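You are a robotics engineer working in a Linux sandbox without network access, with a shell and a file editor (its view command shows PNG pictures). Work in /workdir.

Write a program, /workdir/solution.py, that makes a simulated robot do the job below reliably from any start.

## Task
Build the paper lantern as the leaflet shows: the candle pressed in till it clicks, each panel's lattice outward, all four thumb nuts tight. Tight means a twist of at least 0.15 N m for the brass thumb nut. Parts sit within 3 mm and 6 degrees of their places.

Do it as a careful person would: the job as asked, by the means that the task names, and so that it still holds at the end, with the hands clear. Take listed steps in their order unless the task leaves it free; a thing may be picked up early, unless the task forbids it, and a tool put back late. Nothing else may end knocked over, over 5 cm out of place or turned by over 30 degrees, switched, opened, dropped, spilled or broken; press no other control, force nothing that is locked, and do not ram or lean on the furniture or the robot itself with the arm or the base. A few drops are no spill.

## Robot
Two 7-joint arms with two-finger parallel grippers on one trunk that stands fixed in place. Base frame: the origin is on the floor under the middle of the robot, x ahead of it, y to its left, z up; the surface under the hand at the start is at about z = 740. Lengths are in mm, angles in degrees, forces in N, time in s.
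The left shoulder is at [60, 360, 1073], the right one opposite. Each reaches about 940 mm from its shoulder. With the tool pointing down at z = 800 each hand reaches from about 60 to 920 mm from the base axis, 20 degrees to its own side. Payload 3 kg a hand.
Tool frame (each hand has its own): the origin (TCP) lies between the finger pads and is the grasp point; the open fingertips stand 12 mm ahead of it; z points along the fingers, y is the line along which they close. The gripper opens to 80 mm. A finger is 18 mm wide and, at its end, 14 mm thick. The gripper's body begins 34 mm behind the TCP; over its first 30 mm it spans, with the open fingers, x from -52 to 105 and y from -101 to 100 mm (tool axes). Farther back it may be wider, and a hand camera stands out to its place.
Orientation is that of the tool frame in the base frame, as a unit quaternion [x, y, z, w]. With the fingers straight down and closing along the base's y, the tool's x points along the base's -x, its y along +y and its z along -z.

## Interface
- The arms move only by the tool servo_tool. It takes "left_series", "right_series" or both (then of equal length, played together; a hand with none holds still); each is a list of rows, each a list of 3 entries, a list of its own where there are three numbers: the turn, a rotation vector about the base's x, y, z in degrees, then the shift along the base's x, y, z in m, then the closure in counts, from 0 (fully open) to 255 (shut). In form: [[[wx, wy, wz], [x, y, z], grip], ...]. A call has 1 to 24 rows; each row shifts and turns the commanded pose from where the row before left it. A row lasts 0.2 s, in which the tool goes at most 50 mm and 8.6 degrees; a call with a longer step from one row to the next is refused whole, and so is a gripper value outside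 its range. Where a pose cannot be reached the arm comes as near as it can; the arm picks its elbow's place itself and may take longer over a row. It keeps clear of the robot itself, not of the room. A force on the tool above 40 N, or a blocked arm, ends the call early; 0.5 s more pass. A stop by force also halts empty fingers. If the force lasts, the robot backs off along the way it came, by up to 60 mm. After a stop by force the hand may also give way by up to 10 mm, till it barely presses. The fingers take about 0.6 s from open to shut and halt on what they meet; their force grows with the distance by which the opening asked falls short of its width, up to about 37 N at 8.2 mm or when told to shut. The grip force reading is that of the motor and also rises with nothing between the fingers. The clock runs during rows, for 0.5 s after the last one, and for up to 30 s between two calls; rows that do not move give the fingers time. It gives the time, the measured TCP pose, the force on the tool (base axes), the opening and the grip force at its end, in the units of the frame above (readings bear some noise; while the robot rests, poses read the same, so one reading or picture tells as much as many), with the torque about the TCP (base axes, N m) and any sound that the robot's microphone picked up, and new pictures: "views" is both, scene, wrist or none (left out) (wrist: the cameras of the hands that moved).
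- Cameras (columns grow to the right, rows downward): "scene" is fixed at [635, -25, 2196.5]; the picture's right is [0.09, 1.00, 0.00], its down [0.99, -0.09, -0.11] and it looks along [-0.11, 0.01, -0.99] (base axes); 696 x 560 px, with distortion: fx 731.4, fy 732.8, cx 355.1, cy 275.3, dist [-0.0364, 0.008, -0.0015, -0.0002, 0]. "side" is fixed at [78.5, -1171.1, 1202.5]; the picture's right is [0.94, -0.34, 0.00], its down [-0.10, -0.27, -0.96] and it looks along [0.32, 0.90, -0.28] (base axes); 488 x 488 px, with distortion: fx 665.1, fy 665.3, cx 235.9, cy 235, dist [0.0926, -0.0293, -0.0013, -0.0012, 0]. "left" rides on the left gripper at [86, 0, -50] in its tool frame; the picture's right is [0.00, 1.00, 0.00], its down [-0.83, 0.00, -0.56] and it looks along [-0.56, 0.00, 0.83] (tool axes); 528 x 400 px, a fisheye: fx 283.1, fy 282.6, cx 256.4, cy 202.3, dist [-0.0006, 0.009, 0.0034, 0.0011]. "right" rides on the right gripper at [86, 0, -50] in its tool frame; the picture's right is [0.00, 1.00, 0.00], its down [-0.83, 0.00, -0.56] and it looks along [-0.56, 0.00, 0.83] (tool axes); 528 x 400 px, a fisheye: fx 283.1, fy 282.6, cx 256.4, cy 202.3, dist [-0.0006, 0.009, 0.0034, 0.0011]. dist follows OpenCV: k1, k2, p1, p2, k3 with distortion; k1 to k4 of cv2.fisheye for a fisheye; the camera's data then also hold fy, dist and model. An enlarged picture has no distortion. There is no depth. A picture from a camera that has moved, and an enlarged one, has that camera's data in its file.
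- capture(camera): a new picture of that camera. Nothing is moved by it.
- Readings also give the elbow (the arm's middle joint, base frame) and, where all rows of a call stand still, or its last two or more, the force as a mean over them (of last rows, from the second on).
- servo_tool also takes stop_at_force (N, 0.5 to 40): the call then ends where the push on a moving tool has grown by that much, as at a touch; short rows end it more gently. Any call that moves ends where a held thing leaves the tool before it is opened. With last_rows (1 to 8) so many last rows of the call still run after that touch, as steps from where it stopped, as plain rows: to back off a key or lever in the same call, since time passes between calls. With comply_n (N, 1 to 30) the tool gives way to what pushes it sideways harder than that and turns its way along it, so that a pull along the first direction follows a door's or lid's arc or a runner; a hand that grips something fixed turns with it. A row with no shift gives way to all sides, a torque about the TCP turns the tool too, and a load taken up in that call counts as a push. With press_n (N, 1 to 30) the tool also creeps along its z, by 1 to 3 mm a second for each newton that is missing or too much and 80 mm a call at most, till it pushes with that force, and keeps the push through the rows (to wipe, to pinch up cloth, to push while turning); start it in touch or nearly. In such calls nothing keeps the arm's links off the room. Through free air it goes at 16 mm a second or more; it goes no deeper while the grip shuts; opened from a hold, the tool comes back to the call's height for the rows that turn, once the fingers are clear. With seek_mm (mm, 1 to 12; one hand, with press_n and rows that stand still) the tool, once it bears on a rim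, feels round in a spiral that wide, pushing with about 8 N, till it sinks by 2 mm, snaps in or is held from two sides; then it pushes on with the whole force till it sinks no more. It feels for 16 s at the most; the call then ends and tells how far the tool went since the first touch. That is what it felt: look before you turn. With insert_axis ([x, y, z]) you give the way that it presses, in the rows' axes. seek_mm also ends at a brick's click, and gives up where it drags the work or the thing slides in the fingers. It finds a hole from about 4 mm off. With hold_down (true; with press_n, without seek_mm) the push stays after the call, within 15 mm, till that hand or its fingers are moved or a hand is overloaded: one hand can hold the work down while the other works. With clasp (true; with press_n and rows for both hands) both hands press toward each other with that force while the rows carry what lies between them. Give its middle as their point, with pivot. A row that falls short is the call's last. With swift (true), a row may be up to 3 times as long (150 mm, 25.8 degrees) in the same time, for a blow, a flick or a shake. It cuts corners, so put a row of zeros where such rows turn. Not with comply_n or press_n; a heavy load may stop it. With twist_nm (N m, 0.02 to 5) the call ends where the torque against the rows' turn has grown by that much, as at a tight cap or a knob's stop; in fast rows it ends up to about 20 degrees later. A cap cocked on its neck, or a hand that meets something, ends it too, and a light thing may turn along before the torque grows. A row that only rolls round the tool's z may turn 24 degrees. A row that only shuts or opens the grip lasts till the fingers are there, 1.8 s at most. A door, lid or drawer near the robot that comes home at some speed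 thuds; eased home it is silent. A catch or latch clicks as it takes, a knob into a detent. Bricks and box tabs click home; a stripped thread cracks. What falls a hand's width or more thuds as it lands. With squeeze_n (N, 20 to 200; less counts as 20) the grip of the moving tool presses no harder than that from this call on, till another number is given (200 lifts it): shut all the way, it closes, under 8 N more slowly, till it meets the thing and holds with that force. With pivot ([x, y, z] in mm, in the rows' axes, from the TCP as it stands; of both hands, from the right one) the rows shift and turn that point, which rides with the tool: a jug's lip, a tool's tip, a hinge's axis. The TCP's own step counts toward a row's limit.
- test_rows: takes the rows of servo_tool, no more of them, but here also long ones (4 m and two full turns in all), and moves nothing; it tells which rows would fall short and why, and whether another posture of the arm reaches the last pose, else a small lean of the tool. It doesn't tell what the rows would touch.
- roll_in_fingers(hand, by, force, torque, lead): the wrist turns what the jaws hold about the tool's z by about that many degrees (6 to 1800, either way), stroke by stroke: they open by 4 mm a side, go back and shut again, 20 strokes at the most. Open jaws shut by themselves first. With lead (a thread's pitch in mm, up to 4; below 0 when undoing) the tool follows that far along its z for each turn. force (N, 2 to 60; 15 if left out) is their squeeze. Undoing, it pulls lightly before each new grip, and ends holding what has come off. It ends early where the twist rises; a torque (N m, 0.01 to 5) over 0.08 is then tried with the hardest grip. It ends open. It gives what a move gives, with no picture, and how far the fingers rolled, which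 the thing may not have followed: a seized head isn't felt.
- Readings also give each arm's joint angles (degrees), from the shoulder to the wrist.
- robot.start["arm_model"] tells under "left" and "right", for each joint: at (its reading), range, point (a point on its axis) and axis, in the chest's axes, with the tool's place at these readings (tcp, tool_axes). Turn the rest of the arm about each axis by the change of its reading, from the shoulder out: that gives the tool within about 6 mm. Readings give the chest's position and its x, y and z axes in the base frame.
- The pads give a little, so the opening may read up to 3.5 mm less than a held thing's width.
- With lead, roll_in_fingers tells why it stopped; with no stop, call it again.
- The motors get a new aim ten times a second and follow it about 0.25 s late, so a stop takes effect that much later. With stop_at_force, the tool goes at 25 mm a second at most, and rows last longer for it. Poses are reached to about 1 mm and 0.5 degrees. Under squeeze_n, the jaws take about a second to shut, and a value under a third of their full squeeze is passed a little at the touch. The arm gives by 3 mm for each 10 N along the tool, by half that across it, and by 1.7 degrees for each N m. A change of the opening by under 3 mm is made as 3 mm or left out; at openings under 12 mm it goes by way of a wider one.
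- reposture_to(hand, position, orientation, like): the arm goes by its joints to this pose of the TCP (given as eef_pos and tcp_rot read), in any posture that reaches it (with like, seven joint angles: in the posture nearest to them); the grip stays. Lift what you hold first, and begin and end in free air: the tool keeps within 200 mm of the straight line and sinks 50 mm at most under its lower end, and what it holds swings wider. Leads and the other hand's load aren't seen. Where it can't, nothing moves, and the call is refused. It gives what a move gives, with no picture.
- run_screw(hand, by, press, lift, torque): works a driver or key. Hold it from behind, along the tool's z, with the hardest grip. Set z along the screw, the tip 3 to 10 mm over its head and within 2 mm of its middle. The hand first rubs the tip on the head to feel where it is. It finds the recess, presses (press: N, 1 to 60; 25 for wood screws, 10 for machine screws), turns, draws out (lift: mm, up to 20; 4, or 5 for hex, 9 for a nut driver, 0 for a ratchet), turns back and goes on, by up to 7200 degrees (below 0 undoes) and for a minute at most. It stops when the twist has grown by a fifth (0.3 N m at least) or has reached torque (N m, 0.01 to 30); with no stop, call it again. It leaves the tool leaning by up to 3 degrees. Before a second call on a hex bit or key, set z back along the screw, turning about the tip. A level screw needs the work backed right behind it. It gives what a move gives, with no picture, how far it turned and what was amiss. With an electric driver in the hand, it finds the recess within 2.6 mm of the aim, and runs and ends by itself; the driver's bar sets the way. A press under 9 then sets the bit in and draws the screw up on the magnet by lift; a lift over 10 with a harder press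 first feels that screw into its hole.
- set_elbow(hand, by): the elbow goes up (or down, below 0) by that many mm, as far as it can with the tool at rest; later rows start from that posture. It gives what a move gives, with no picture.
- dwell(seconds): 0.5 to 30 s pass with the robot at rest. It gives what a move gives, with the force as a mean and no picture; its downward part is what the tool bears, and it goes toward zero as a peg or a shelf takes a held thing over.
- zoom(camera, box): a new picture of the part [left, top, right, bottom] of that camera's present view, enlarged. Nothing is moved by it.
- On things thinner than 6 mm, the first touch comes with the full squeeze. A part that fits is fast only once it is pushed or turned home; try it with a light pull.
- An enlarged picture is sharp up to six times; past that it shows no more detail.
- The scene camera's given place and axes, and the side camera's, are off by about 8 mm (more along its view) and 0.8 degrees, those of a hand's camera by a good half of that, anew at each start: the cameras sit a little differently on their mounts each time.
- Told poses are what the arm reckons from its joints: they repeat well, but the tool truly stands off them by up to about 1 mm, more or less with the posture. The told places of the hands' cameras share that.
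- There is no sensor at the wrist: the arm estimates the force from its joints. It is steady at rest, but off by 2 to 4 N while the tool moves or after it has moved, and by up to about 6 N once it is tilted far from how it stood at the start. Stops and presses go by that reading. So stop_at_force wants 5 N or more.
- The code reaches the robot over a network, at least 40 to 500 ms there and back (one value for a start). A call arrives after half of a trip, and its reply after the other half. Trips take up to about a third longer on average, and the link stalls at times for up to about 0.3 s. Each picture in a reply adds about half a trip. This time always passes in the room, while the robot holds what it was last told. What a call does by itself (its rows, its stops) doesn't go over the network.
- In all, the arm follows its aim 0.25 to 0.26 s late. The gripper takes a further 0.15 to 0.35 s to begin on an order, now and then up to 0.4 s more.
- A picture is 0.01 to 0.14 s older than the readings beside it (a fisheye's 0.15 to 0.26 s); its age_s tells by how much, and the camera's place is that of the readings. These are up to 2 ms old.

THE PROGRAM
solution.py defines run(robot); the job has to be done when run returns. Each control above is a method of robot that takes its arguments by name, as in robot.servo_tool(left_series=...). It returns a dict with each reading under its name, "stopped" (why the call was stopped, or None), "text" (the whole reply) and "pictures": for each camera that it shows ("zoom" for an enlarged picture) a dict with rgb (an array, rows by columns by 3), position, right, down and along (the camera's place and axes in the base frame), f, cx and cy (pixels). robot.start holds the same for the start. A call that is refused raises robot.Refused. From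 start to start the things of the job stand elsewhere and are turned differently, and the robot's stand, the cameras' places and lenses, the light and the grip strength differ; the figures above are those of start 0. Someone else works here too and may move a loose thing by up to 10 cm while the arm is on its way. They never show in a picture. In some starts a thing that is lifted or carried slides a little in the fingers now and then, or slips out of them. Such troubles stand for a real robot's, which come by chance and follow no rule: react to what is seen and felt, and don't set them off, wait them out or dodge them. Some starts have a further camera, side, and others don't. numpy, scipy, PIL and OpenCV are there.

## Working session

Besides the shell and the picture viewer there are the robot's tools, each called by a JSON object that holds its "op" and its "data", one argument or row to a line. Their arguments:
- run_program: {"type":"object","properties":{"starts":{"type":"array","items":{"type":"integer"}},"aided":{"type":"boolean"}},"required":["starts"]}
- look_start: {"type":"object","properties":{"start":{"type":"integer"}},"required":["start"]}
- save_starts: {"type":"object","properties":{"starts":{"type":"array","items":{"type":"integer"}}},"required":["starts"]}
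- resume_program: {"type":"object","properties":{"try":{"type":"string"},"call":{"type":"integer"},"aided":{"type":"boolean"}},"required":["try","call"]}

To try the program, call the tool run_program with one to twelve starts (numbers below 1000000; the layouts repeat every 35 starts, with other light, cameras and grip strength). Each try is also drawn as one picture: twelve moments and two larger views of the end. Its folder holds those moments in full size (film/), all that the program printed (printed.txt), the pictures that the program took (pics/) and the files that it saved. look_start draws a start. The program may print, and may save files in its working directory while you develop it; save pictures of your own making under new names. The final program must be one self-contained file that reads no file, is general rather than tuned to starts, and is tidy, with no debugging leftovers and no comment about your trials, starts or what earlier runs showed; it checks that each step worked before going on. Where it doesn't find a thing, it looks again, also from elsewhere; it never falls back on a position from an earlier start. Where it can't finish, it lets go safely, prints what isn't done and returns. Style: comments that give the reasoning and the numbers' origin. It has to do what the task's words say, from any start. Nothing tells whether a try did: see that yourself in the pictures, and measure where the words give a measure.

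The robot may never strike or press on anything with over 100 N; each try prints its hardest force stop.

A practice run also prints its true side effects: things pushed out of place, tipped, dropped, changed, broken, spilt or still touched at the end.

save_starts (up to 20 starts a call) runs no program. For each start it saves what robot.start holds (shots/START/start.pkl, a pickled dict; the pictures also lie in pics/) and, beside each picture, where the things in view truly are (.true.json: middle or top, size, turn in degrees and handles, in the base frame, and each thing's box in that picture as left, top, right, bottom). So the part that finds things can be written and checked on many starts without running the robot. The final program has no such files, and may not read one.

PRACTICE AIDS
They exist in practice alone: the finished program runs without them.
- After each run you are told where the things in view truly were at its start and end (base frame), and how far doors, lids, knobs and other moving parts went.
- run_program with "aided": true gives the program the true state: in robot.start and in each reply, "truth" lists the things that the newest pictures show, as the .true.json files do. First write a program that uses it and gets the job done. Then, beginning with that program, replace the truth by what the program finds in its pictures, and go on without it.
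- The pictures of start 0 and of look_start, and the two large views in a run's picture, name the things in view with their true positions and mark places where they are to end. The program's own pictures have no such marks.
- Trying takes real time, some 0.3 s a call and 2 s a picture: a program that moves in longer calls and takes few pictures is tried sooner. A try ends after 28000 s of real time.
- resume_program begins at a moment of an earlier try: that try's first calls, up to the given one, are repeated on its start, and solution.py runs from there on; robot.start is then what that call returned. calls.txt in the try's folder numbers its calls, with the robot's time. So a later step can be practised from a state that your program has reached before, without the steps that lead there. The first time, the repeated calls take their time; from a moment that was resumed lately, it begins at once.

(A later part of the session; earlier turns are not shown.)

```bash
cd /workdir && cat src/f_bench.py
```

```text
# ---------------------------------------------------------------------------------------------
# What is where on the table
# ---------------------------------------------------------------------------------------------

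ON_TABLE = (5, 5, 0.4, 0, 0, 4)   # a single picture tells heights less well than the arm does
# How far a part may be off its place in what holds it, along and about its own axes.
PLAY = {"post": (0.5, 0.5, 0, 0.5, 0.5, 2), "panel": (2, 0.5, 0, 2, 0, 1), "frame": (1, 1, 0, 0, 0, 1),
        "candle": (1, 1, 0, 1, 1, 0), "nut": (0.5, 0.5, 0, 0, 0, 0)}
# The ways in which a part can come to lie.
RESTING = {"base": [pose()], "frame": [pose()], "candle": [pose(pitch=90), pose()], "post": [pose(pitch=90), pose()],
           "panel": [pose(roll=90), pose(), pose(pitch=90)], "nut": [pose(), pose(roll=180), pose(pitch=90)]}
LARGE = ("base", "frame", "post stand", "panel stand")
SEEN = 0.55   # the share of its edges that a part shows where it truly is; a wrong place gives 0.3 or less
SURE = 0.8    # with this share, no better place need be looked for


class Bench:
    """The parts, the room around them, and the arms' ways through it."""

    def __init__(self, robot):
        self.robot = robot
        self.arms = [Arm(robot, "right"), Arm(robot, "left")]
        self.things = []
        self.heights = np.zeros(GRID.shape[:2])      # of whatever else stands on the table, cell by cell
        self.clutter = np.empty((0, 3))              # its surface
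        self.table = np.ones(GRID.shape[:2], bool)   # the cells that are bare, or bear one of the things
        self.bare = self.table.copy()                # those that no view shows as anything but bare
        self.field = self.table.copy()               # the cells where the middle of a part may be
        self.overview = []
        self.base = None
        self.calibrated = self.surveyed = False

    def of_kind(self, kind):
        return [thing for thing in self.things if thing.kind == kind]

    def group(self, thing):
        return [thing] + [other for other in self.things if other.sits_in(thing)]

    def others(self, thing):
        return [other for other in self.things if other is not thing and not other.sits_in(thing)]

    def load(self, arm):
        return next((thing for thing in self.things if thing.holder is arm.hand), None)

    def surfaces(self, things):
        return np.concatenate([self.clutter] + [apply(thing.pose, solid.surface) for thing in things for solid in thing.solids])

    def obstacles(self, without=None):
        return self.surfaces(self.others(without))

    # ---- Ways

    def go(self, arm, goal):
        """An arm that falls short gets a better posture and a second try."""
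        if not arm.stuck:
            try:
                return self.go_by_rows(arm, goal)
            except Setback:
                if not arm.stuck:
                    raise
        self.unwind(arm)
        return self.go_by_rows(arm, goal)

    def go_by_rows(self, arm, goal):
        if np.linalg.norm(goal[:3, 3] - arm.aim[:3, 3]) < 6 and np.linalg.norm(turn_between(goal, arm.aim)) < 4:
            return
        load = self.load(arm)
        grip = None if load is None else inverse(load.place)
        opening = max(arm.opening, 80 * (1 - arm.closure / 255))
        way = route(arm, arm.aim, goal, opening, self.obstacles(arm.hand), load, grip)
        if way is None:
            raise Setback(f"the {arm.name} arm has no clear way")
        arm.travel(way)

    def unwind(self, arm):
        """By its joints to its parking place. It begins high up, as the tool may sink by 50 mm."""
        lowest = CLEAR_HEIGHT + 50 + (35 if self.load(arm) is None else 130)
        if arm.aim[2, 3] < lowest:
            arm.follow([arm.pulled_in(T) for T in line(arm.aim, raised(arm.aim, lowest + 40 - arm.aim[2, 3]), 20)])
            arm.aim = arm.hand.pose
        if arm.aim[2, 3] < lowest:
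            raise Setback(f"the {arm.name} arm can't rise")
        arm.reposture(raised(arm.parking, max(lowest - arm.parking[2, 3], 0)))

    def park(self, arm):
        self.go(arm, arm.parking)
        if arm.wound_up():
            self.unwind(arm)

    def use(self, arm):
        for other in self.arms:
            if other is not arm:
                self.park(other)
        return arm

    def nearest_arm(self, T):
        return min(self.arms, key=lambda arm: np.linalg.norm(T[:2, 3] - arm.shoulder[:2]))

    # ---- Looking around

    def look_around(self, shift=0):
        """Wide views of all the table from high up: each hand looks at its own side, into the
        distance and at the middle."""
        views = []
        for arm in self.arms:
            self.use(arm)
            for x, y, lean in ((560, 290, -20), (740, 230, 0), (630, 50, -20)):
                self.go(arm, arm.pulled_in(tool(x - shift, (y + shift) * arm.side, 1200, lean=lean)))
                views.append(arm.look())
        return views

    def chart(self, smallest):
        """Whatever the overview shows neither as table nor as a known thing, and at least this wide,
        is foreign."""
        green, shown = [], []
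        for view in self.overview:
            rows, columns, seen = view.look_up(grid_at(TABLE), view.uncovered(self.things))
            green.append(seen & (view.materials[rows, columns, GREEN] > 0.5))
            shown.append(seen)
        bare = np.any(green, 0)
        self.bare = bare & (np.sum(green, 0) == np.sum(shown, 0))
        shown = np.any(shown, 0)
        foreign = ndimage.binary_opening(shown & ~bare, np.ones([int(smallest / CELL)] * 2))
        near_things = np.any([self.gap_to(thing) < 30 for thing in self.things], 0)
        patches = ndimage.label(ndimage.binary_opening(bare, np.ones((5, 5))))[0]
        top = np.argwhere(patches == 1 + np.bincount(patches.ravel(), minlength=2)[1:].argmax())
        top = self.filled(top) & ~foreign
        self.table = top & (shown | near_things)
        if smallest > 60:   # wider than the small parts, which may be yet to find
            self.field = ndimage.binary_erosion(top, iterations=4)
        # Neither shadows, nor nuts, nor the floor before the table are in the way.
        self.raise_clutter(ndimage.binary_opening(foreign, np.ones((10, 10))) & (np.cumsum(bare, 0) > 10))

    def raise_clutter(self, cells):
        """The height of what covers these cells isn't seen. The leaflet, the one thing over 280 mm
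        wide, rises from its near edge at 60 degrees and to 280 mm; the rest is taken to be like it,
        but 90 mm high at its edge."""
        rows = np.arange(len(GRID))[:, None]
        heights = 90 + 1.75 * CELL * (rows - np.maximum.accumulate(rows * ~cells, 0))
        leaflet = ndimage.binary_opening(cells, np.ones((16, 56)))
        columns = np.flatnonzero(leaflet.any(0))[12:-12]
        if len(columns):
            edge = np.polyval(np.polyfit(columns, cells[:, columns].argmax(0), 1), np.arange(cells.shape[1]))
            heights = np.where(ndimage.binary_dilation(leaflet, iterations=20), 30 + 1.75 * CELL * (rows - edge).clip(0), heights)
        self.heights = np.minimum(heights, 280) * cells
        heights = self.heights[::3, ::3]
        inner = ndimage.minimum_filter(heights, 3)
        self.clutter = np.concatenate([grid_at(TABLE + z)[::3, ::3][(heights >= z) & (inner < z + 20)]
                                       for z in range(10, 290, 20)])

    @staticmethod
    def filled(cells):
        """The cells within the convex outline of these."""
        outline = cv2.convexHull(np.round(cells[:, ::-1]).astype(np.int32).copy())
        return cv2.fillConvexPoly(np.zeros(GRID.shape[:2], np.uint8), outline, 1) > 0

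    def gap_to(self, thing):
        """From each cell to the thing's outline, as seen from above."""
        return ndimage.distance_transform_edt(~self.filled((thing.corners()[:, :2] - GRID[0, 0]) / CELL)) * CELL

    def survey(self):
        """Finds the base, learns from it how the cameras sit, then finds the rest from large to small."""
        self.things, self.calibrated = [], False
        self.overview = self.look_around()
        self.chart(200)
        self.base = self.add(Thing("base", pose(z=TABLE)))
        for arm in self.arms[::-1]:
            self.view_fingertips(self.use(arm))
            self.calibrate(arm)
        self.calibrated = True
        post_stand, panel_stand = Thing("post stand", pose(z=TABLE)), Thing("panel stand", pose(z=TABLE, yaw=-90))
        self.add(post_stand, *[Thing("post", place, post_stand) for place in POST_HOLES])
        self.add(panel_stand, *[Thing("panel", place, panel_stand) for place in PANEL_SLOTS])
        self.add(Thing("frame", pose(z=TABLE)))
        self.chart(75)
        self.add(Thing("candle", pose(z=TABLE) @ LYING))
        for _ in range(4):   # a nut that the posts hide is looked for again when its turn comes
            nut = Thing("nut", pose(z=TABLE))
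            if self.spot(self.overview, nut, self.field):
                self.things.append(nut)
        self.chart(20)
        self.surveyed = True

    def backdrop(self, T, points, cells, things):
        """The share of these points (tool frame) that a hand's camera sees against these cells."""
        origin = (T @ MOUNT)[:3, 3]
        rays = unit(apply(T, points) - origin)
        spots = origin + rays * ((TABLE - origin[2]) / rays[:, 2:])
        return (cells[cell_at(spots)] & (cast(origin, rays, things)[0] == GREEN)).mean()

    def view_fingertips(self, arm):
        """A camera sits on its mount some 5 mm and half a degree off what is told. Its own
        fingertips show it where it is. The tool leans back to have the bare table behind them."""
        arm.open_to(70)
        around = [(9, side * y, z) for side in (-1, 1) for y in range(28, 58, 4) for z in range(-10, 22, 4)]
        places = [tool(x, y * arm.side, 1030, lean=-40) for x in range(350, 650, 40) for y in range(0, 500, 40)]
        places = [T for T in places if arm.reaches(T) and room(arm, T, 70, self.obstacles()) > 30]
        for _ in range(3):
            best = max(places, key=lambda T: self.backdrop(T, around, self.bare, self.things))
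            places = [T for T in places if distance(T, best) > 70]
            self.go(arm, best)
            arm.mount.pose = MOUNT
            arm.own_view = view = arm.zoom(fingertips(arm.hand.pose, arm.opening).corners(), 20)
            arm.tips, view.screens = fingertips(view.tool, arm.opening), []
            if fit([view], [(arm.mount, (4, 4, 4, 0, 0, 1), np.eye(4))], [], 12, [arm.tips])[0] > 0.8:
                return
        raise Setback(f"the {arm.name} camera doesn't show its fingertips plainly")

    def calibrate(self, arm):
        """Views of the base from all sides, from near and far, show how the camera is turned."""
        views = []
        low = 985 if self.calibrated else 1040   # at first the tall things are not known
        for lookout in ((0, 1120, 200), (90, low), (0, low, 60), (-90, low), (-180, 1050)):
            self.go(arm, arm.lookout(self.base.middle(), *lookout))
            views.append(arm.zoom(self.base.corners()))
        self.base.settle()
        before = arm.mount.pose
        turn, shift = (arm.mount, (0, 0, 0, 0.6, 0.6, 0.2), np.eye(4)), (arm.mount, (4, 4, 4, 0, 0, 0), np.eye(4))
        for span in (12, 2):
            agreement = [fit(views, [(self.base, (5, 5, 0, 0, 0, 3)), turn], self.things, span, [self.base])[0],
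                         fit([arm.own_view], [shift], [], 2, [arm.tips])[0]]
        if min(agreement) < SEEN:
            arm.mount.pose = before
            raise Setback(f"the {arm.name} camera's views don't agree")

    # ---- Finding and measuring one thing

    def measure(self, views, thing, span=6, least=SEEN):
        """Fits the thing, and what it stands in, to the views; gives the share of its edges that
        they show there, or 0 if that is too little."""
        chain = [thing]
        while chain[-1].holder is not None:
            chain.append(chain[-1].holder)
        root = chain.pop()
        if root.kind.endswith("stand"):   # the neighbours lean within their play too
            chain = self.group(root)[1:]
        movers = [root, *chain]
        parts = [thing] + [part for part in self.group(root) if part is not thing]
        start, best = root.place, (0.0, [part.place for part in movers])
        # A panel leans to one side of its slot or the other, by as much as it is thick at its top.
        for lean in (0, -2, 2) if thing.kind == "panel" and root.kind == "panel stand" else (0,):
            root.place = start
            for part in movers:
                part.settle()
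            thing.place = thing.place @ pose(roll=lean)
            unknowns = [(root, (4,) * 6 if root.aloft else ON_TABLE, pose(*root.middle()))]
            unknowns += [(part, PLAY[part.kind]) for part in chain]
            share = fit(views, unknowns, self.things, span, parts)[0]
            root.settle()
            if share > max(least, best[0]):
                best = share, [part.place for part in movers]
            if share > SURE:
                break
        for part, place in zip(movers, best[1]):
            part.place = place
        return best[0]

    def spot(self, views, thing, where):
        """Searches these cells for a thing that stands on the table; tells whether it is there."""
        others, best = self.others(thing), (0.0, thing.pose)
        least = 0.75 if thing.kind in ("candle", "nut") else 0.65   # few edges are more easily matched by chance
        for other in others:
            if other.holder is None and other.kind != "frame":
                where = where & (self.gap_to(other) > CELL)
        # The leaflet may hide a thing from one camera, and from far off the two differ by a few mm.
        each = [[view for view in views if view.mount is arm.mount] for arm in self.arms]
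        for some in [views] + each * all(each):
            for _ in search(some, self.group(thing), others, where):
                for own in filter(None, each[::-self.nearest_arm(thing.pose).side]):
                    share = self.measure(own, thing, 8, least)
                    if share > SURE:
                        return True
                    if share > best[0]:
                        best = share, thing.pose
            if best[0]:
                break
        thing.pose = best[1]
        return best[0] > 0

    def add(self, thing, *contents):
        """Finds a new thing in the overview, or else in views from elsewhere."""
        self.things += [thing, *contents]
        try:
            if not self.spot(self.overview, thing, self.field):
                self.find_anywhere(thing)
        except Setback:
            del self.things[self.things.index(thing):]
            raise
        thing.home = thing.place
        return thing

    def find_anywhere(self, thing):
        for shift in (100, -60):
            if self.spot(self.look_around(shift), thing, self.field):
                return
        raise Setback(f"the {thing.kind} is not to be seen")

    def find_again(self, arm, thing):
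        """For a thing that isn't where it was: someone may have moved it by up to 100 mm."""
        while thing.holder is not None:
            thing = thing.holder
        middle, views = thing.middle(), []
        near = self.field & cells_near(middle, 160)
        for turn in (0, -70, 70):
            self.go(arm, arm.lookout(middle, turn, 1120))
            views.append(arm.look())
            if self.spot(views, thing, near):
                return
        small = thing.kind not in LARGE
        if small:   # it may have toppled
            self.miss(thing)
        if small or self.load(arm):
            raise Setback(f"the {thing.kind} is not where it was")
        self.find_anywhere(thing)

    # ---- Finding a part that has fallen

    def miss(self, thing):
        """Till it is found, its model lies on the floor, where it is in nobody's way."""
        middle = thing.middle()
        if thing.holder in self.things:
            thing.seats = [Seat(thing.home, thing.holder)]
        thing.holder, thing.place = None, pose(*middle[:2])

    def missing(self):
        return [thing for thing in self.things if thing.pose[2, 3] == 0]

    def views_from(self, lookouts, sight=None):
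        """Views from those of these lookouts that the arm nearest to them gets to."""
        arm, views = self.use(self.nearest_arm(pose(*np.mean([lookout[0] for lookout in lookouts], 0)))), []
        for lookout in lookouts:
            place = arm.lookout(*lookout)
            if arm.reaches(place) and place[0, 3] > 260 and room(arm, place, 80, self.obstacles()) > 5:
                self.go(arm, place)
                views.append(arm.look() if sight is None else arm.zoom(sight, 20))
        return views

    def surprise(self, view, things, kind):
        """For each pixel and material, how much likelier that is than what these things would show
        there, 0 where the view shows the hand, the clutter or the floor; and how far off they are."""
        origin, rays = view.camera[:3, 3], view.lens.rays() @ view.camera[:3, :3].T
        expected, reach = cast(origin, rays, [*things, *view.screens])
        for height in range(0, 281, 40):
            cells = cell_at(origin + rays * min(TABLE + height - origin[2], 0) / rays[:, 2:].clip(None, -0.01))
            expected[(expected == GREEN) & (self.heights[cells] > height if height else ~self.table[cells])] = HAND
        expected, reach = expected.reshape(*view.rgb.shape[:2], 1), reach.reshape(view.rgb.shape[:2])
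        odds = view.materials - np.take_along_axis(view.materials, expected, -1)
        if kind == "panel":   # either face may show, and paper in shade is pale: so is much of the lantern
            odds[..., [WHITE, DARK]] = odds[..., [WHITE, DARK, PALE]].max(-1, keepdims=True)
            odds *= np.isin(expected, (GREEN, PALE))
        return odds * (expected != HAND), reach

    def identify(self, thing):
        """Looks closely at what may be the thing and tries each way of lying; tells whether one fits."""
        middle, sight = thing.middle(), thing.corners()
        self.miss(thing)
        height = max(middle[2] + 150, 985 + 80 * (np.ptp(sight, axis=0).max() > 100))
        views = self.views_from([(middle, turn, height, 60) for turn in (30, -50, -130)], sight)
        surprises = [self.surprise(view, self.things, thing.kind) for view in views]
        best = (0.7, None, False)
        for thing.aloft in (False, True):
            for rest in RESTING[thing.kind] if views and best[0] < 0.85 else []:
                hunt(views, surprises, thing, rest, cells_near(middle, 25), thing.aloft)
                for thing.place in [thing.place] + [thing.place @ pose(yaw=180)] * (thing.kind == "panel"):
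                    share = self.measure(views, thing, 5) - 0.05 * thing.aloft
                    if (share > best[0] and thing.corners()[:, 2].min() > TABLE - 2.5
                            and not (thing.kind == "nut" and shows_hole(views, thing, self.things))):
                        best = share, thing.pose, thing.aloft
        thing.place, thing.aloft = pose(*middle[:2]) if best[1] is None else best[1], best[2]
        return best[1] is not None

    def look_for(self, thing):
        """Finds a missing part: in a seat, or else ever farther from where it was lost."""
        lost, decoys = thing.place, []
        point = lost[:3, 3]
        for radius, lookouts in ((220, [(point, turn, 1080) for turn in (30, -50, -130)]),
                                 (380, [(point + (140 * i, 140 * j, 0), -30, 1100) for i, j in CORNERS]), (900, None)):
            views = self.views_from(lookouts) if lookouts else self.look_around()
            alike = [view for view in views if view.mount is views[0].mount]
            for other in self.things if views and radius < 300 else []:   # what is near may have been shifted
                if other.kind in LARGE and other.holder is None and other is not thing and distance(other.pose, lost) < 300:
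                    self.measure(alike, other, 14, 0.7)
            for seat in thing.seats if views else []:
                thing.sit(seat)
                if self.measure(alike, thing, 8, 0.7):
                    return True
            for _ in range(3 if views else 0):
                thing.holder, thing.place = None, lost
                surprises = [self.surprise(view, self.things + decoys, thing.kind) for view in views]
                score, thing.place = max(((hunt(views, surprises, thing, rest, self.field & cells_near(point, radius), True),
                                           thing.place) for rest in RESTING[thing.kind]), key=lambda entry: entry[0])
                decoy = Thing(thing.kind, thing.place)
                if score < 0.3:
                    break
                if self.identify(thing):
                    for seat in thing.seats:   # a nut this near to a stud's middle is on it
                        if thing.kind == "nut" and np.linalg.norm(thing.pose[:3, 3] - seat.pose[:3, 3]) < 13:
                            thing.sit(seat)
                    return True
                decoys.append(decoy)
            thing.holder, thing.place = None, lost
        return False
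```

```bash
cd /workdir && cat src/e_plan.py src/d_arm.py
```

```text
# ---------------------------------------------------------------------------------------------
# Choosing grips and ways
# ---------------------------------------------------------------------------------------------

CLEAR_HEIGHT = 948.0   # the lantern with a nut standing on a stud reaches up to 939
SLIDERS = ("post", "panel", "candle")   # these can slide some 15 mm in the fingers and still be held


def hand_boxes(opening):
    """The hand as boxes in the tool frame (x, |y| and z, each from and to), as measured in
    pictures. All but the fingers carry a margin of 4 mm."""
    inner = opening / 2
    return np.array([
        [-9.5, 9.5, inner, inner + 15, -5, 10.5], [-6, 6, inner, inner + 15, 10, 12],   # fingertips
        [-11, 11, inner, inner + 19, -10, -5], [-12, 12, inner, inner + 28, -34, -10],  # fingers
        [-21, 21, 0, 105, -110, -33], [-30, 30, 0, 105, -110, -43],                     # body
        [70, 99, 0, 17, -110, -47], [28, 113, 0, 17, -110, -67],                        # camera
        [-57, -28, 0, 34, -110, -41],                                                   # plug
        [-68, 68, 0, 68, -270, -106]])                                                  # wrist


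def box_gaps(points, boxes):
    """From the nearest of these points to the nearest of these boxes; 0 inside."""
    outside = np.maximum(boxes[:, None, 0::2] - points, points - boxes[:, None, 1::2]).clip(0)
    return np.sqrt((outside ** 2).sum(-1).min(initial=1e6))


def room(arm, T, opening, obstacles):
    """How far the hand and the forearm keep off the obstacles at this pose; 0 if they touch them
    or the table."""
    boxes = hand_boxes(opening)
    extremes = np.stack([boxes[:, 0:2], boxes[:, [3, 3]] * [-1, 1], boxes[:, 4:6]], 1) * T[2, :3, None]
    lowest = T[2, 3] + extremes.min(2).sum(1).min()
    if lowest < TABLE + 1:
        return 0.0
    obstacles = obstacles[obstacles[:, 2] > lowest - 25]
    wrist, toward_elbow = arm.forearm(T)
    along = np.clip((obstacles - wrist) @ toward_elbow, 0, FOREARM)
    forearm = np.linalg.norm(obstacles - wrist - np.outer(along, toward_elbow), axis=1).min(initial=1e3) - 75
    fork = cdist(arm.fork(T), obstacles[obstacles[:, 2] > wrist[2] - 150]).min(initial=1e3) - arm.fork_radius
    local = apply(inverse(T), obstacles[np.linalg.norm(obstacles - T[:3, 3], axis=1) < 300])
    local[:, 1] = np.abs(local[:, 1])
    return max(0.0, min(forearm, fork, box_gaps(local, boxes)))


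def column_room(arm, T, opening, obstacles, straight=25):
    """The least room on the way up from this pose, whose first part has to be straight."""
    if not (arm.reaches(T) and arm.reaches(raised(T, straight))):
        return 0.0
    least = np.inf
    for height in (0, 15, 35, 60, 90, 130, 180):
        least = min(least, room(arm, arm.pulled_in(raised(T, height)), opening, obstacles))
        if least == 0:
            break
    return least


def load_room(load, T, obstacles):
    """How far the box around a thing keeps off the obstacles when the thing is at this pose."""
    corners = np.concatenate([solid.corners for solid in load.solids])
    near = obstacles[np.linalg.norm(obstacles - T[:3, 3], axis=1) < 200]
    return box_gaps(apply(inverse(T), near), np.c_[corners.min(0), corners.max(0)].reshape(1, 6))


def route(arm, start, goal, opening, obstacles, load=None, grip=None):
    """A clear way up, across and down, or None. load: what is held, with the tool at grip in its frame."""
    hang, floors = 35.0, [CLEAR_HEIGHT]
    slack = 2.4 if load is not None and load.kind in SLIDERS else 1
    if load is not None:
        corners = apply(inverse(load.pose @ grip), load.corners())
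        hang = max(12.0, *(T[2, 3] - apply(T, corners)[:, 2].min() for T in (start, goal)))
        floors = [TABLE + 45, TABLE + 110, CLEAR_HEIGHT]   # what is carried low cannot fall far
    inward = -arm.outward(between(start, goal, 0.5))
    aside = unit(goal[:2, 3] - start[:2, 3])[::-1] * [1, -1]
    for floor in floors:
        up, over = (raised(T, max(floor + hang - T[2, 3], 0)) for T in (start, goal))
        rising, sinking = (line(a, b) if a[2, 3] != b[2, 3] else [] for a, b in ((start, up), (over, goal)))
        margin = 0 if floor == CLEAR_HEIGHT else 12
        for bulge in (0 * inward, 70 * inward, 60 * aside, -60 * aside, 150 * inward):
            middle = arm.across(up, over, bulge)
            way = [arm.pulled_in(T) for T in rising + middle + sinking]
            margins = [0] * len(rising) + [margin] * len(middle) + [0] * len(sinking)
            if all(room(arm, T, opening, obstacles) > least
                   and (load is None or load_room(load, T @ inverse(grip), obstacles) > 2 + least * slack)
                   for T, least in zip(way, margins)):
                return way
    return None


class Grip:
    """A tool pose in a part's frame, the part's width there, and what speaks against this grip."""

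    def __init__(self, place, width, cost):
        self.place, self.width, self.cost = place, width, cost
        self.opening = width + 14 if width > 5 else 12.5   # the panels stand close together


def grips(width, places, yaws, leans, frame=np.eye(4), cost=0.0):
    """Leaning, and gripping off the first place, are for where nothing else reaches."""
    return [Grip(frame @ tool(*place, yaw, lean), width,
                 cost + abs(lean) / 8 + np.linalg.norm(np.subtract(place, places[0])) / 25)
            for place in places for yaw in yaws for lean in leans]


def both_ways(*angles):
    return [0] + [sign * angle for angle in angles for sign in (-1, 1)]


ALL_ROUND = range(0, 360, 15)
LYING = pose(z=18, pitch=90) @ pose(z=-CANDLE_LENGTH / 2)   # the candle on its side, seen from the table
# The fingertips stand 12 mm ahead of the TCP: these heights keep them 3 mm off what lies below.
GRIPS = {
    "base": [grip for lean in both_ways(10, 20)   # by the cup, which is so low that all its height is needed
             for grip in grips(44, [(0, 0, BASE_TOP + 12.5 + abs(lean) / 8)], ALL_ROUND, [lean])],
    "post": grips(20, [(0, 0, POST_LENGTH - 8)], (0, 90, 180, 270), both_ways(8, 16, 24, 32, 40)),
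    # A deep grip is the safer one. The camera has to look past the panel's end, to see its lower corner.
    "panel": [grip for depth, cost in ((15, 0), (9, 1.5), (4.5, 4)) for grip in
              grips(4.5, [(x, 0, PANEL_HEIGHT - depth) for x in both_ways(15, 30)], (0, 180), both_ways(8, 16, 24, 32), cost=cost)
              if abs((grip.place @ MOUNT)[0, 3]) > 70],
    "frame": [grip for side in (0, 90, 180, 270) for grip in
              grips(26, [(x, 62, 15.5) for x in both_ways(20)], (0, 180), both_ways(10, 20), pose(yaw=side))],
    "nut": grips(23, [(0, 0, 15), (0, 0, 18.5)], ALL_ROUND, [0]),   # upright, to be turned about the tool's axis
    # Taken at a slant while it lies, the candle comes upright at the opposite slant.
    "candle": [Grip(tool(-1, 0, 35, 0, lean), 36, abs(lean - 45) / 8) for lean in (45, 40, 50)]
    + grips(36, [(0, 0, 42)], range(0, 360, 30), both_ways(20), cost=2),   # if it has landed on its foot
}
# For merely moving a part to a better place. Beside the posts the hand may have room only along
# the candle; it is then taken by its ends, above the wick.
ANY_GRIPS = {
    "nut": grips(23, [(0, 0, 16)], ALL_ROUND, both_ways(10, 20, 30))
    + [Grip(pose(yaw=yaw) @ tool(-7 * np.sign(lean), 0, 17, 0, lean), 23, abs(lean) / 8 + 1)   # with the very tips
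       for yaw in ALL_ROUND for lean in (30, -30, -36, -42)],
    "candle": [Grip(inverse(LYING) @ pose(x, 0, 18, roll=roll) @ tool(0, 0, 0, yaw, lean) @ pose(z=-1 - abs(roll) / 6),
                    36, abs(lean) / 8 + abs(x) / 8 + abs(roll) / 5)
               for x in both_ways(17) for roll in both_ways(12, 24) for yaw in (0, 180) for lean in both_ways(15, 30, 42)]
    + [Grip(inverse(LYING) @ pose(z=18) @ tool(0, 0, 0, yaw, lean) @ pose(z=-15.5), CANDLE_LENGTH, 3 + abs(lean) / 8)
       for yaw in (90, 270) for lean in both_ways(15, 30, 42)],
    "frame": GRIPS["frame"],
    "post": [grip for side in (0, 90, 180, 270) for grip in
             grips(20, [(z, 0, 6) for z in (65, 35, 95, 5, 120)], (0, 180), both_ways(15, 30), pose(yaw=side, pitch=-90))],
}
# A fallen post is taken at a slant, like the candle, and by the side that is up.
UPRIGHTING = [Grip(pose(yaw=side) @ tool(-lean / 7, 0, POST_LENGTH - 18, 0, lean), 20, lean / 20)
              for side in (0, 90, 180, 270) for lean in (0, 20, 32, 45, 50)]
TIPPING = (-46, 32)   # the leans at which the plug and the camera just clear the table
# Heights over its seat at which a part is lined up: just over where it first meets anything.
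# A post may have slid; a panel has to pass the studs' tips first, then the tops of the grooves.
LINE_UP = {"candle": (28,), "post": (44, 24), "panel": (158, 134), "frame": (27,), "nut": (16,)}


def grips_as_it_lies(nut, leans):
    """Grips across a nut's flange, however it lies. With the tool at a slant the fingers stay a
    little short, so that their tips still clear the table when the slant is reversed."""
    axis, middle = nut.pose[:3, 2], apply(nut.pose, (0, 0, 10.5))
    yaws = range(0, 360, 20) if abs(axis[2]) > 0.7 else np.degrees(np.arctan2(axis[1], axis[0])) + np.array([0, 180])
    floor = nut.corners()[:, 2].min()
    return [Grip(inverse(nut.pose) @ pose(*middle[:2], floor, yaw) @ tool(-4 * np.sign(lean), 0, 16, 0, lean), 23, abs(lean) / 20)
            for yaw in yaws for lean in leans]


class Seat(Thing):
    """Where a part is to go, in the lantern, a stand or on the table, and what speaks against this place."""

    def __init__(self, place, holder=None, cost=0.0):
        super().__init__("seat", place, holder, [])
        self.cost = cost
        self.in_lantern = holder is not None and holder.kind == "base"

    def heights(self, kind):
        return LINE_UP[kind] if self.in_lantern or kind == "post" else (25,)

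    def taking(self, thing, grip):
        return self


class TiltedSeat(Seat):
    """Its place is that of the tool: the part is set on the table below, as it then hangs."""

    def taking(self, thing, grip):
        place = self.place @ inverse(grip.place)
        lowest = min(apply(place, solid.corners)[:, 2].min() for solid in thing.solids)
        if tilt_of(place) < tilt_of(thing.pose) - 65:
            return Seat(raised(place, TABLE - lowest), cost=self.cost)
        return None


def plans_for(arm, thing, choices, seats, obstacles, tried):
    """Ways (cost, grip, seat) in which this arm can take the thing and set it down. A grip that has
    been tried on it counts as worse."""
    plans = []
    costs = {grip: grip.cost + 1.2 * tried.count((arm, thing, grip)) for grip in choices}
    for grip in sorted(choices, key=costs.get):
        if plans and costs[grip] > min(plan[0] for plan in plans):
            break
        start = thing.pose @ grip.place
        start_room = column_room(arm, start, grip.opening, obstacles)
        for seat in filter(None, [seat.taking(thing, grip) for seat in seats if start_room > 0]):
            end = seat.pose @ grip.place
            end_room = column_room(arm, end, grip.opening, obstacles, seat.heights(thing.kind)[0])
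            if end_room > 0:
                # Room counts most; then a short way for the last joint, well within its range.
                turns = np.array([arm.wrist_turn(start), arm.wrist_turn(end)]) + 40
                strain = np.ptp(turns) / 300 + (np.abs(turns) / 400 + (np.abs(turns) - 100).clip(0) / 80).sum()
                plans.append((costs[grip] + seat.cost + 5 / (1 + start_room) + 5 / (1 + end_room) + strain, grip, seat))
    return plans
# ---------------------------------------------------------------------------------------------
# An arm
# ---------------------------------------------------------------------------------------------

UPPER_ARM, FOREARM = 327.0, 393.0   # from the arm's model
EASY_STRETCH, FULL_STRETCH = 708.0, 716.5   # straight, they make 719
STRIDE = 35.0                       # a row may go 50 mm and 8.6 degrees


class Setback(Exception):
    """A step did not work out; it may be tried again."""


def between(start, end, share):
    result = np.eye(4)
    result[:3, :3] = Rotation.from_rotvec(turn_between(start, end) * share, degrees=True).as_matrix() @ start[:3, :3]
    result[:3, 3] = start[:3, 3] + (end[:3, 3] - start[:3, 3]) * share
    return result


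def line(start, end, step=STRIDE):
    """The poses on the straight way, one for each row."""
    count = int(max(np.linalg.norm(end[:3, 3] - start[:3, 3]) / step, np.linalg.norm(turn_between(start, end)) / 8)) + 1
    return [between(start, end, (k + 1) / count) for k in range(count)]


class Arm:
    def __init__(self, robot, name):
        self.robot, self.name = robot, name
        self.side = 1 if name == "left" else -1
        self.shoulder = np.array([60.0, 360.0 * self.side, 1073.0])
        self.parking = tool(400, 560 * self.side, 1120)      # out of the other arm's way and of its camera's sight
        self.hand = Thing("hand", np.eye(4), solids=[])      # holds what the fingers hold
        self.mount = Thing("camera", MOUNT, solids=[])
        self.balance = self.lens = None
        self.own_view = self.tips = None                     # a picture of the fingertips, and their model
        self.closure = 0
        self.longest = EASY_STRETCH
        self.fork_radius = 50.5
        self.clicked = False                                 # whether a click has been heard yet
        self.stuck = False                                   # whether it has fallen short in its present posture
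        self.read(robot.start)
        self.easy_posture = self.joints
        # Rows count from the pose last commanded, and the joints stick by up to 0.5 mm short of
        # that, so the commanded pose is kept apart from the measured one.
        self.aim = self.hand.pose

    def read(self, reply):
        measured = pose(*reply[self.name + "_eef_pos"])
        measured[:3, :3] = Rotation.from_quat(reply[self.name + "_tcp_rot"]).as_matrix()
        self.hand.pose = measured
        self.opening = reply[self.name + "_opening"]
        self.squeeze = reply[self.name + "_finger_force"]
        self.torque = np.array(reply[self.name + "_ft_torque"])
        self.joints = list(reply[self.name + "_joint angles"])
        self.clicked |= "snap" in (reply.get("heard") or "")
        self.reply = reply

    def rows(self, path, start):
        return {self.name + "_series": [
            [turn_between(a, b).tolist(), ((b[:3, 3] - a[:3, 3]) / 1000).tolist(), self.closure]
            for a, b in zip([start, *path], path)]}

    def follow(self, path, **options):
        """Goes through these poses; gives why it was stopped, or None."""
        for first in range(0, len(path), 24):
            part = path[first:first + 24]
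            self.read(self.robot.servo_tool(**self.rows(part, self.aim), **options))
            if self.reply["stopped"]:
                self.aim = self.hand.pose
                if "forearm" in self.reply["stopped"]:   # it needs more room than was reckoned
                    self.fork_radius = min(self.fork_radius + 10, 82)
                return self.reply["stopped"]
            self.aim = part[-1]
        return None

    def move(self, target, step=STRIDE, **options):
        return self.follow(line(self.aim, target, step), **options)

    def travel(self, path):
        """Along a way that is meant to be free, till the arm is at rest."""
        stopped = self.follow([*path, path[-1]])
        if stopped:
            raise Setback(f"the {self.name} arm was stopped on its way: {stopped}")
        if np.linalg.norm(self.hand.pose[:3, 3] - self.aim[:3, 3]) > 8:
            self.aim, self.stuck = self.hand.pose, True
            raise Setback(f"the {self.name} arm fell short of its goal")

    def steer_to(self, target, point=(0, 0, 0), tolerance=0.35):
        """Brings a point that rides with the tool over its place at the target pose. The joints
        stick short of their aim, so the aim is shifted by most of what is still missing."""
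        lag = self.aim[:3, 3] - self.hand.pose[:3, 3]
        aim = pose(*lag) @ target
        for _ in range(6):
            stopped = self.follow([*line(self.aim, aim, 10), aim])
            if stopped:
                raise Setback(f"the {self.name} arm was stopped while it lined up: {stopped}")
            miss = apply(target, point) - apply(self.hand.pose, point)
            if np.linalg.norm(miss[:2]) < tolerance:
                break
            aim = pose(*0.7 * miss.clip(-3, 3)) @ aim
        if np.linalg.norm(miss) > 5:
            self.aim, self.stuck = self.hand.pose, True
            raise Setback(f"the {self.name} arm fell short while it lined up")

    def feel_along(self, shift, force, last=14.0):
        """Moves by this much or till it pushes with that force; tells whether it does. A stop comes
        0.25 s late, which adds 20 N at full speed, so the last mm are taken at 10 mm a second."""
        end = pose(*shift) @ self.aim
        near = between(self.aim, end, max(0.0, 1 - last / max(np.linalg.norm(shift), 1)))
        return self.follow(line(self.aim, near, 5) + line(near, end, 2), stop_at_force=force) is not None

    def sink_to(self, target, force, last=14.0):
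        """Straight down to the target's height or till it pushes with that force; gives how far
        over the target it ended."""
        self.feel_along((0, 0, target[2, 3] - self.hand.pose[2, 3]), force, last)
        return self.hand.pose[2, 3] - target[2, 3]

    def open_to(self, width, **options):
        """The fingers may be so late to begin that the call ends before they are there."""
        self.closure = int(round(255 * (1 - width / 80)))
        for _ in range(3):
            self.follow([self.aim], **options)
            if abs(self.opening - width) < 3.2 or (self.opening > width and self.squeeze > 15):
                break

    def roll(self, by, torque):
        """Turns a nut down its thread of 1 mm; gives why that ended early, if it did. The fingers end open."""
        self.read(self.robot.roll_in_fingers(hand=self.name, by=by, force=15, torque=torque, lead=1.0))
        self.aim, self.closure = self.hand.pose, int(255 * (1 - self.opening / 80))
        return self.reply["stopped"] or ""

    def wound_up(self):
        """With the upper arm upright, the first and third joints can run against each other to their
        ends, or the elbow can swing out backward."""
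        return max(abs(self.joints[0]), abs(self.joints[2])) > 80 or self.joints[1] < -38

    def reposture(self, T):
        self.read(self.robot.reposture_to(hand=self.name, position=T[:3, 3].tolist(), like=self.easy_posture,
                                          orientation=Rotation.from_matrix(T[:3, :3]).as_quat().tolist()))
        self.aim, self.stuck = self.hand.pose, False

    def twist_in_steps(self, steps):
        """Turns clockwise in small steps; gives the mean twist against that. The estimate of the
        torque and the wrist's give of 1.7 degrees per N m both tell it, each to about 0.08 N m at
        a time. The pads creep, so it is read right after each step; the first takes up the play."""
        readings = []
        for _ in range(steps):
            self.follow([turned(self.aim, -4)])
            readings.append((self.torque[2], turn_between(self.aim, self.hand.pose)[2] / 1.7))
        return np.mean(readings[1:])

    def outward(self, T):
        return unit(T[:2, 3] - self.shoulder[:2])

    def heading(self, T):
        return np.degrees(np.arctan2(*self.outward(T)[::-1]))

    def wrist_turn(self, T):
        """About what the last joint reads at this pose: the tool's yaw against the arm's heading."""
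        return (self.side * (tool_yaw(T) - self.heading(T)) + 225) % 360 - 225

    def wrist(self, T):
        """It lies 207 mm behind the TCP and from there 88 mm across the tool, toward the shoulder."""
        behind = T[:3, 3] - 207 * T[:3, 2]
        inward = self.shoulder - behind
        return behind + 88 * unit(inward - (inward @ T[:3, 2]) * T[:3, 2])

    def stretch(self, T):
        return np.linalg.norm(self.wrist(T) - self.shoulder)

    def reaches(self, T):
        """The last joint turns from -209 to 119 degrees, and the one before lets the tool point up
        to 33 degrees farther out than the forearm; some of that is spared."""
        if not (230 < self.stretch(T) < self.longest + 1 and -198 < self.wrist_turn(T) < 108):
            return False
        wrist, toward_elbow = self.forearm(T, 1.0)
        return toward_elbow @ unit(wrist - apply(T, (0, 0, -207))) > np.sin(np.radians(-22))

    def pulled_in(self, T):
        """The pose moved toward the shoulder as far as it takes to be in reach."""
        return pose(*-1.1 * max(self.stretch(T) - self.longest + 2, 0) * self.outward(T)) @ T

    def forearm(self, T, share=0.7):
        """From the wrist toward the elbow, which is taken to stand at this share of its full height."""
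        wrist = self.wrist(T)
        span, back = np.linalg.norm(self.shoulder - wrist), unit(self.shoulder - wrist)
        rise = share * np.arccos(min(1.0, (FOREARM ** 2 + span ** 2 - UPPER_ARM ** 2) / (2 * FOREARM * span)))
        return wrist, np.cos(rise) * back + np.sin(rise) * unit(np.array([0, 0, 1]) - back[2] * back)

    def fork(self, T):
        """The forearm holds the wrist from the robot's inner side: the middles of balls that make up
        that bulge. The arm picks its elbow's place itself, which swings them round the tool."""
        behind = T[:3, 3] - 207 * T[:3, 2]
        back = unit(self.wrist(T) - behind)
        inner = self.side * np.cross(back, T[:3, 2])
        swung = np.outer(np.exp(1j * np.radians([5, -10, -25])), [88, 88 + 40j, 88 + 80j]).ravel()
        return behind + np.outer(swung.real, back) + np.outer(swung.imag, inner)

    def across(self, start, end, bulge):
        """A way that turns the last joint within its range and bulges by this much (x, y)."""
        first = self.wrist_turn(start)
        if distance(start, self.aim) < 1:   # near the joint's ends only its reading tells which of them it is
            first += 360 * round((self.joints[6] - first) / 360)
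        turn = self.side * (self.wrist_turn(end) - first) + self.heading(end) - self.heading(start)
        unturned = turned(end, -turn)
        count = 1 + int(max((np.linalg.norm(end[:3, 3] - start[:3, 3]) + 3 * np.linalg.norm(bulge)) / STRIDE,
                            (abs(turn) + np.linalg.norm(turn_between(start, unturned))) / 8))
        way = []
        for share in np.arange(1, count + 1) / count:
            T = turned(between(start, unturned, share), turn * share)
            way.append(pose(*bulge * np.sin(np.pi * share)) @ T)
        return way

    def lookout(self, point, turn, height, short=86.0):
        """The upright tool at this wrist turn and height, its camera that far short of the point."""
        yaw = self.heading(pose(*point)) + self.side * turn
        return self.pulled_in(pose(*point[:2], height, yaw) @ tool(MOUNT[0, 3] - short, 0, 0))

    def would_follow(self, *legs):
        """The robot's own word on a way. It takes 24 rows and two full turns, so it is told every
        few poses of each leg, and the leg's end."""
        step = max(3, 1 + sum(map(len, legs)) // (24 - len(legs)))
        path = [T for leg in legs for T in leg[::-step][::-1]]
        turns = np.cumsum([np.linalg.norm(turn_between(a, b)) for a, b in zip([self.aim, *path], path)])
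        verdict = self.robot.test_rows(**self.rows(path[:np.searchsorted(turns, 700)], self.aim))
        return not any("fall short" in key for key in verdict)

    def view(self, picture):
        if self.balance is None:
            self.balance, self.lens = colour_balance(picture), Lens(picture)
        view = View(picture, self.mount, self.balance, hand_solids(self.opening))
        self.hand.pose = view.tool   # the camera's data tell it with more digits
        return view

    def look(self):
        return self.view(self.robot.capture(camera=self.name)["pictures"][self.name])

    def zoom(self, points, margin=8):
        """An enlarged picture of these points, or the wide one if they fill most of it."""
        lens = self.lens
        pixels = lens.project(apply(inverse(self.hand.pose @ self.mount.pose), points))
        pixels = np.clip(pixels, 0, lens.size)
        half = np.maximum(np.ptp(pixels, axis=0) / 2 + margin, 36)
        if (half > 0.42 * lens.size).any():
            return self.look()
        middle = np.clip((pixels.min(0) + pixels.max(0)) / 2, half, lens.size - half)
        part = [int(v) for v in (*(middle - half), *(middle + half))]
        return self.view(self.robot.zoom(camera=self.name, box=part)["pictures"]["zoom"])
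```

```bash
cd /workdir && cat src/a_geometry.py
```

```text
"""Builds the paper lantern: candle, four posts, four panels, top frame, four thumb nuts.

The program keeps a model of every part (a few convex solids each). The hand cameras find the
parts by matching that model to their pictures, first coarsely by colour, then by edges. The same
model serves to choose grips that the arm can reach and that keep the hand off everything else.
Lengths are in mm, angles in degrees, forces in N; a pose is a 4 x 4 matrix.
"""
from contextlib import contextmanager, suppress
from functools import partial
from itertools import islice, product

import cv2
import numpy as np
from scipy import ndimage
from scipy.spatial.distance import cdist
from scipy.spatial.transform import Rotation

# ---------------------------------------------------------------------------------------------
# Poses
# ---------------------------------------------------------------------------------------------


def pose(x=0.0, y=0.0, z=0.0, yaw=0.0, pitch=0.0, roll=0.0):
    result = np.eye(4)
    result[:3, :3] = Rotation.from_euler("ZYX", [yaw, pitch, roll], degrees=True).as_matrix()
    result[:3, 3] = x, y, z
    return result


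def inverse(T):
    return np.linalg.inv(T)


def apply(T, points):
    return np.asarray(points, float) @ T[:3, :3].T + T[:3, 3]


def raised(T, height):
    return pose(z=height) @ T


def turned(T, yaw):
    """About the vertical through its own origin."""
    return pose(*T[:3, 3], yaw) @ pose(*-T[:3, 3]) @ T


def yaw_of(T):
    return np.degrees(np.arctan2(T[1, 0], T[0, 0]))


def tilt_of(T):
    return np.degrees(np.arccos(np.clip(T[2, 2], -1, 1)))


def turn_between(start, end):
    """The rotation vector (degrees, base axes) that turns one pose into the other."""
    return Rotation.from_matrix(end[:3, :3] @ start[:3, :3].T).as_rotvec(degrees=True)


def distance(a, b):
    """Between two poses, as seen from above."""
    return np.linalg.norm(a[:2, 3] - b[:2, 3])


def unit(vectors):
    return vectors / np.maximum(np.linalg.norm(vectors, axis=-1, keepdims=True), 1e-9)


def tool(x, y, z, yaw=0.0, lean=0.0):
    """The tool pointing down. At yaw 0 its camera is on the robot's side; a positive lean points
    the fingers away from the camera's side, which lowers the camera."""
    return pose(x, y, z, yaw) @ pose(pitch=180 - lean)


def tool_yaw(T):
    return np.degrees(np.arctan2(-T[0, 1], T[1, 1]))


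# ---------------------------------------------------------------------------------------------
# The parts, as measured in enlarged pictures
# ---------------------------------------------------------------------------------------------

TABLE = 740.0
GREEN, DARK, WOOD, PALE, BRASS, WHITE, BLACK, HAND = range(8)


class Solid:
    """An upright convex prism of one material."""

    def __init__(self, material, outline, bottom, top, spacing=2.5):
        self.material = material
        outline = np.asarray(outline, float)
        count = len(outline)
        low = np.c_[outline, np.full(count, bottom)]
        high = np.c_[outline, np.full(count, top)]
        sides = np.roll(low, -1, axis=0) - low
        self.corners = np.r_[low, high]
        self.normals = np.r_[unit(np.cross(sides, [0, 0, 1])), [[0, 0, -1], [0, 0, 1]]]
        self.offsets = np.r_[(self.normals[:count] * low).sum(1), -bottom, top]
        edges = zip(np.r_[low, high, low], np.r_[low + sides, high + sides, high])
        points, tangents = [], []
        for a, b in edges:
            length = np.linalg.norm(b - a)
            samples = int(np.clip(length / spacing, 4 if count == 4 else 1, 30))
            if length > 0.9:
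                points.append(a + np.outer((np.arange(samples) + 0.5) / samples, b - a))
                tangents.append(np.tile((b - a) / length, (samples, 1)))
        self.edge_points = np.concatenate(points) if points else np.empty((0, 3))
        self.edge_tangents = np.concatenate(tangents) if points else np.empty((0, 3))
        # What the hand has to keep off: the edges, and rings across the top.
        rim = self.edge_points[self.edge_points[:, 2] == top][::4]
        self.surface = np.concatenate([self.edge_points[::2], self.corners]
                                      + [rim + share * (high.mean(0) - rim) for share in (0.25, 0.5, 0.75)])


def box(material, x, y, z):
    """Each of x, y, z is a range, or a width around zero."""
    (x0, x1), (y0, y1), (z0, z1) = [(-r / 2, r / 2) if np.isscalar(r) else sorted(r) for r in (x, y, z)]
    return Solid(material, [(x0, y0), (x1, y0), (x1, y1), (x0, y1)], z0, z1)


def drum(material, diameter, z, x=0.0, y=0.0, spacing=2.5):
    count = int(np.clip(diameter * 1.5, 10, 32))
    angles = np.arange(count) * 2 * np.pi / count
    radius = diameter / (1 + np.cos(np.pi / count))
    return Solid(material, np.c_[x + radius * np.cos(angles), y + radius * np.sin(angles)], *z, spacing)


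PITCH = 60.0          # the posts stand this far from the lantern's middle, both ways
BASE_TOP = 30.0
CUP_RIM = 41.0
CANDLE_LENGTH = 55.0
POST_LENGTH = 130.0   # from the shoulder to the top of the wood
TENON = 18.0
STUD_TOP = 152.0      # over the post's shoulder
PANEL_HEIGHT = 129.0
FRAME_THICKNESS = 14.0
NUT_HEIGHT = 17.0
CORNERS = [(-1, -1), (1, -1), (1, 1), (-1, 1)]
POST_HOLES = [pose(30 * i, 30 * j, 28) for i, j in CORNERS]   # in their stands
PANEL_SLOTS = [pose(0, y, 8) for y in (-60, -20, 20, 60)]

# A part's origin is the middle of the face that it stands on; a post's is at its shoulder.
# A post's grooves face its +x and +y, a panel's lattice its -y, a candle's wick its +z.
SHAPES = {
    "base": [box(DARK, 150, 150, (0, BASE_TOP)), drum(BRASS, 44.5, (BASE_TOP, CUP_RIM))]
    + [box(BLACK, (53.5 * i, 66.5 * i), (53.5 * j, 66.5 * j), (29.9, 30.01)) for i, j in CORNERS],
    "candle": [drum(WHITE, 36, (2, CANDLE_LENGTH - 2)), drum(WHITE, 33, (0, CANDLE_LENGTH))],
    "post": [box(WOOD, 20, 20, (0, POST_LENGTH)), box(WOOD, 12, 12, (3 - TENON, 0)),
             drum(BRASS, 6, (POST_LENGTH, STUD_TOP - 1.5)), drum(BRASS, 3.6, (POST_LENGTH, STUD_TOP))],
    "stud": [drum(BRASS, 6, (POST_LENGTH, STUD_TOP - 1.5), spacing=0.7)],
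    "panel": [box(DARK, 109, (-2.25, 1.25), (0, PANEL_HEIGHT)), box(WHITE, 109, (1.25, 2.25), (0, PANEL_HEIGHT))],
    "frame": [box(DARK, 150, (49 * i, 75 * i), (0, FRAME_THICKNESS)) for i in (-1, 1)]
    + [box(DARK, (49 * i, 75 * i), 98, (0, FRAME_THICKNESS)) for i in (-1, 1)]
    + [drum(BLACK, 8, (13.9, 14.01), PITCH * i, PITCH * j) for i, j in CORNERS],
    "nut": [drum(BRASS, 24.2, (5, NUT_HEIGHT - 1.5)), drum(BRASS, 22, (4, NUT_HEIGHT)), drum(BRASS, 16, (0, 4)),
            drum(BLACK, 6.5, (-0.01, 0.1), spacing=0.7)],
    "post stand": [box(PALE, 110, 110, (0, 28))],
    "panel stand": [box(PALE, 135, 160, (0, 26))],
}


class Thing:
    """A part at a pose. One that sits in another (its holder) moves with that one; its home is
    the middle of its play there."""

    def __init__(self, kind, place, holder=None, solids=None):
        self.kind, self.place, self.home, self.holder = kind, place, place, holder
        self.aloft = False   # it has come to rest on or against something
        self.seats = []      # where it is looked for first, should it be missed
        self.solids = SHAPES[kind] if solids is None else solids
        self.edge_points = np.concatenate([np.empty((0, 3))] + [solid.edge_points for solid in self.solids])
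        self.edge_tangents = np.concatenate([np.empty((0, 3))] + [solid.edge_tangents for solid in self.solids])

    @property
    def pose(self):
        return self.place if self.holder is None else self.holder.pose @ self.place

    @pose.setter
    def pose(self, T):
        self.place = T if self.holder is None else inverse(self.holder.pose) @ T

    def hand_to(self, holder):
        T = self.pose
        self.holder = holder
        self.pose = T

    def settle(self):
        """Onto the table, or home in its holder, so that the errors of many fits don't add up."""
        if self.holder:
            self.place = self.home
        elif not self.aloft:
            self.place = raised(self.place, TABLE - self.corners()[:, 2].min())

    def sit(self, seat):
        self.holder, self.place, self.home, self.aloft = seat.holder, seat.place, seat.place, False

    def turn_round(self, yaw):
        self.place, self.home = self.place @ pose(yaw=yaw), self.home @ pose(yaw=yaw)

    def sits_in(self, other):
        return self.holder is not None and (self.holder is other or self.holder.sits_in(other))

    def middle(self):
        corners = self.corners()
        return (corners.min(0) + corners.max(0)) / 2

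    def corners(self):
        return apply(self.pose, np.concatenate([solid.corners for solid in self.solids]))


def cast(origin, directions, things):
    """The material that each ray meets first (the table if nothing else), and how far off."""
    reach = np.full(len(directions), np.inf)
    material = np.full(len(directions), GREEN)
    for thing in things:
        back = inverse(thing.pose)
        start, rays = apply(back, origin), directions @ back[:3, :3].T
        for solid in thing.solids:
            middle = solid.corners.mean(0) - start
            radius = np.linalg.norm(solid.corners - start - middle, axis=1).max()
            near = np.flatnonzero(middle @ middle - (rays @ middle) ** 2 < radius ** 2)
            slope = rays[near] @ solid.normals.T
            steps = (solid.offsets - solid.normals @ start) / np.where(np.abs(slope) < 1e-9, 1e-9, slope)
            enter = np.where(slope < 0, steps, -np.inf).max(1)
            leave = np.where(slope >= 0, steps, np.inf).min(1)
            hit = (enter < leave) & (enter > 0) & (enter < reach[near])
            reach[near[hit]], material[near[hit]] = enter[hit], solid.material
    return material, reach
```

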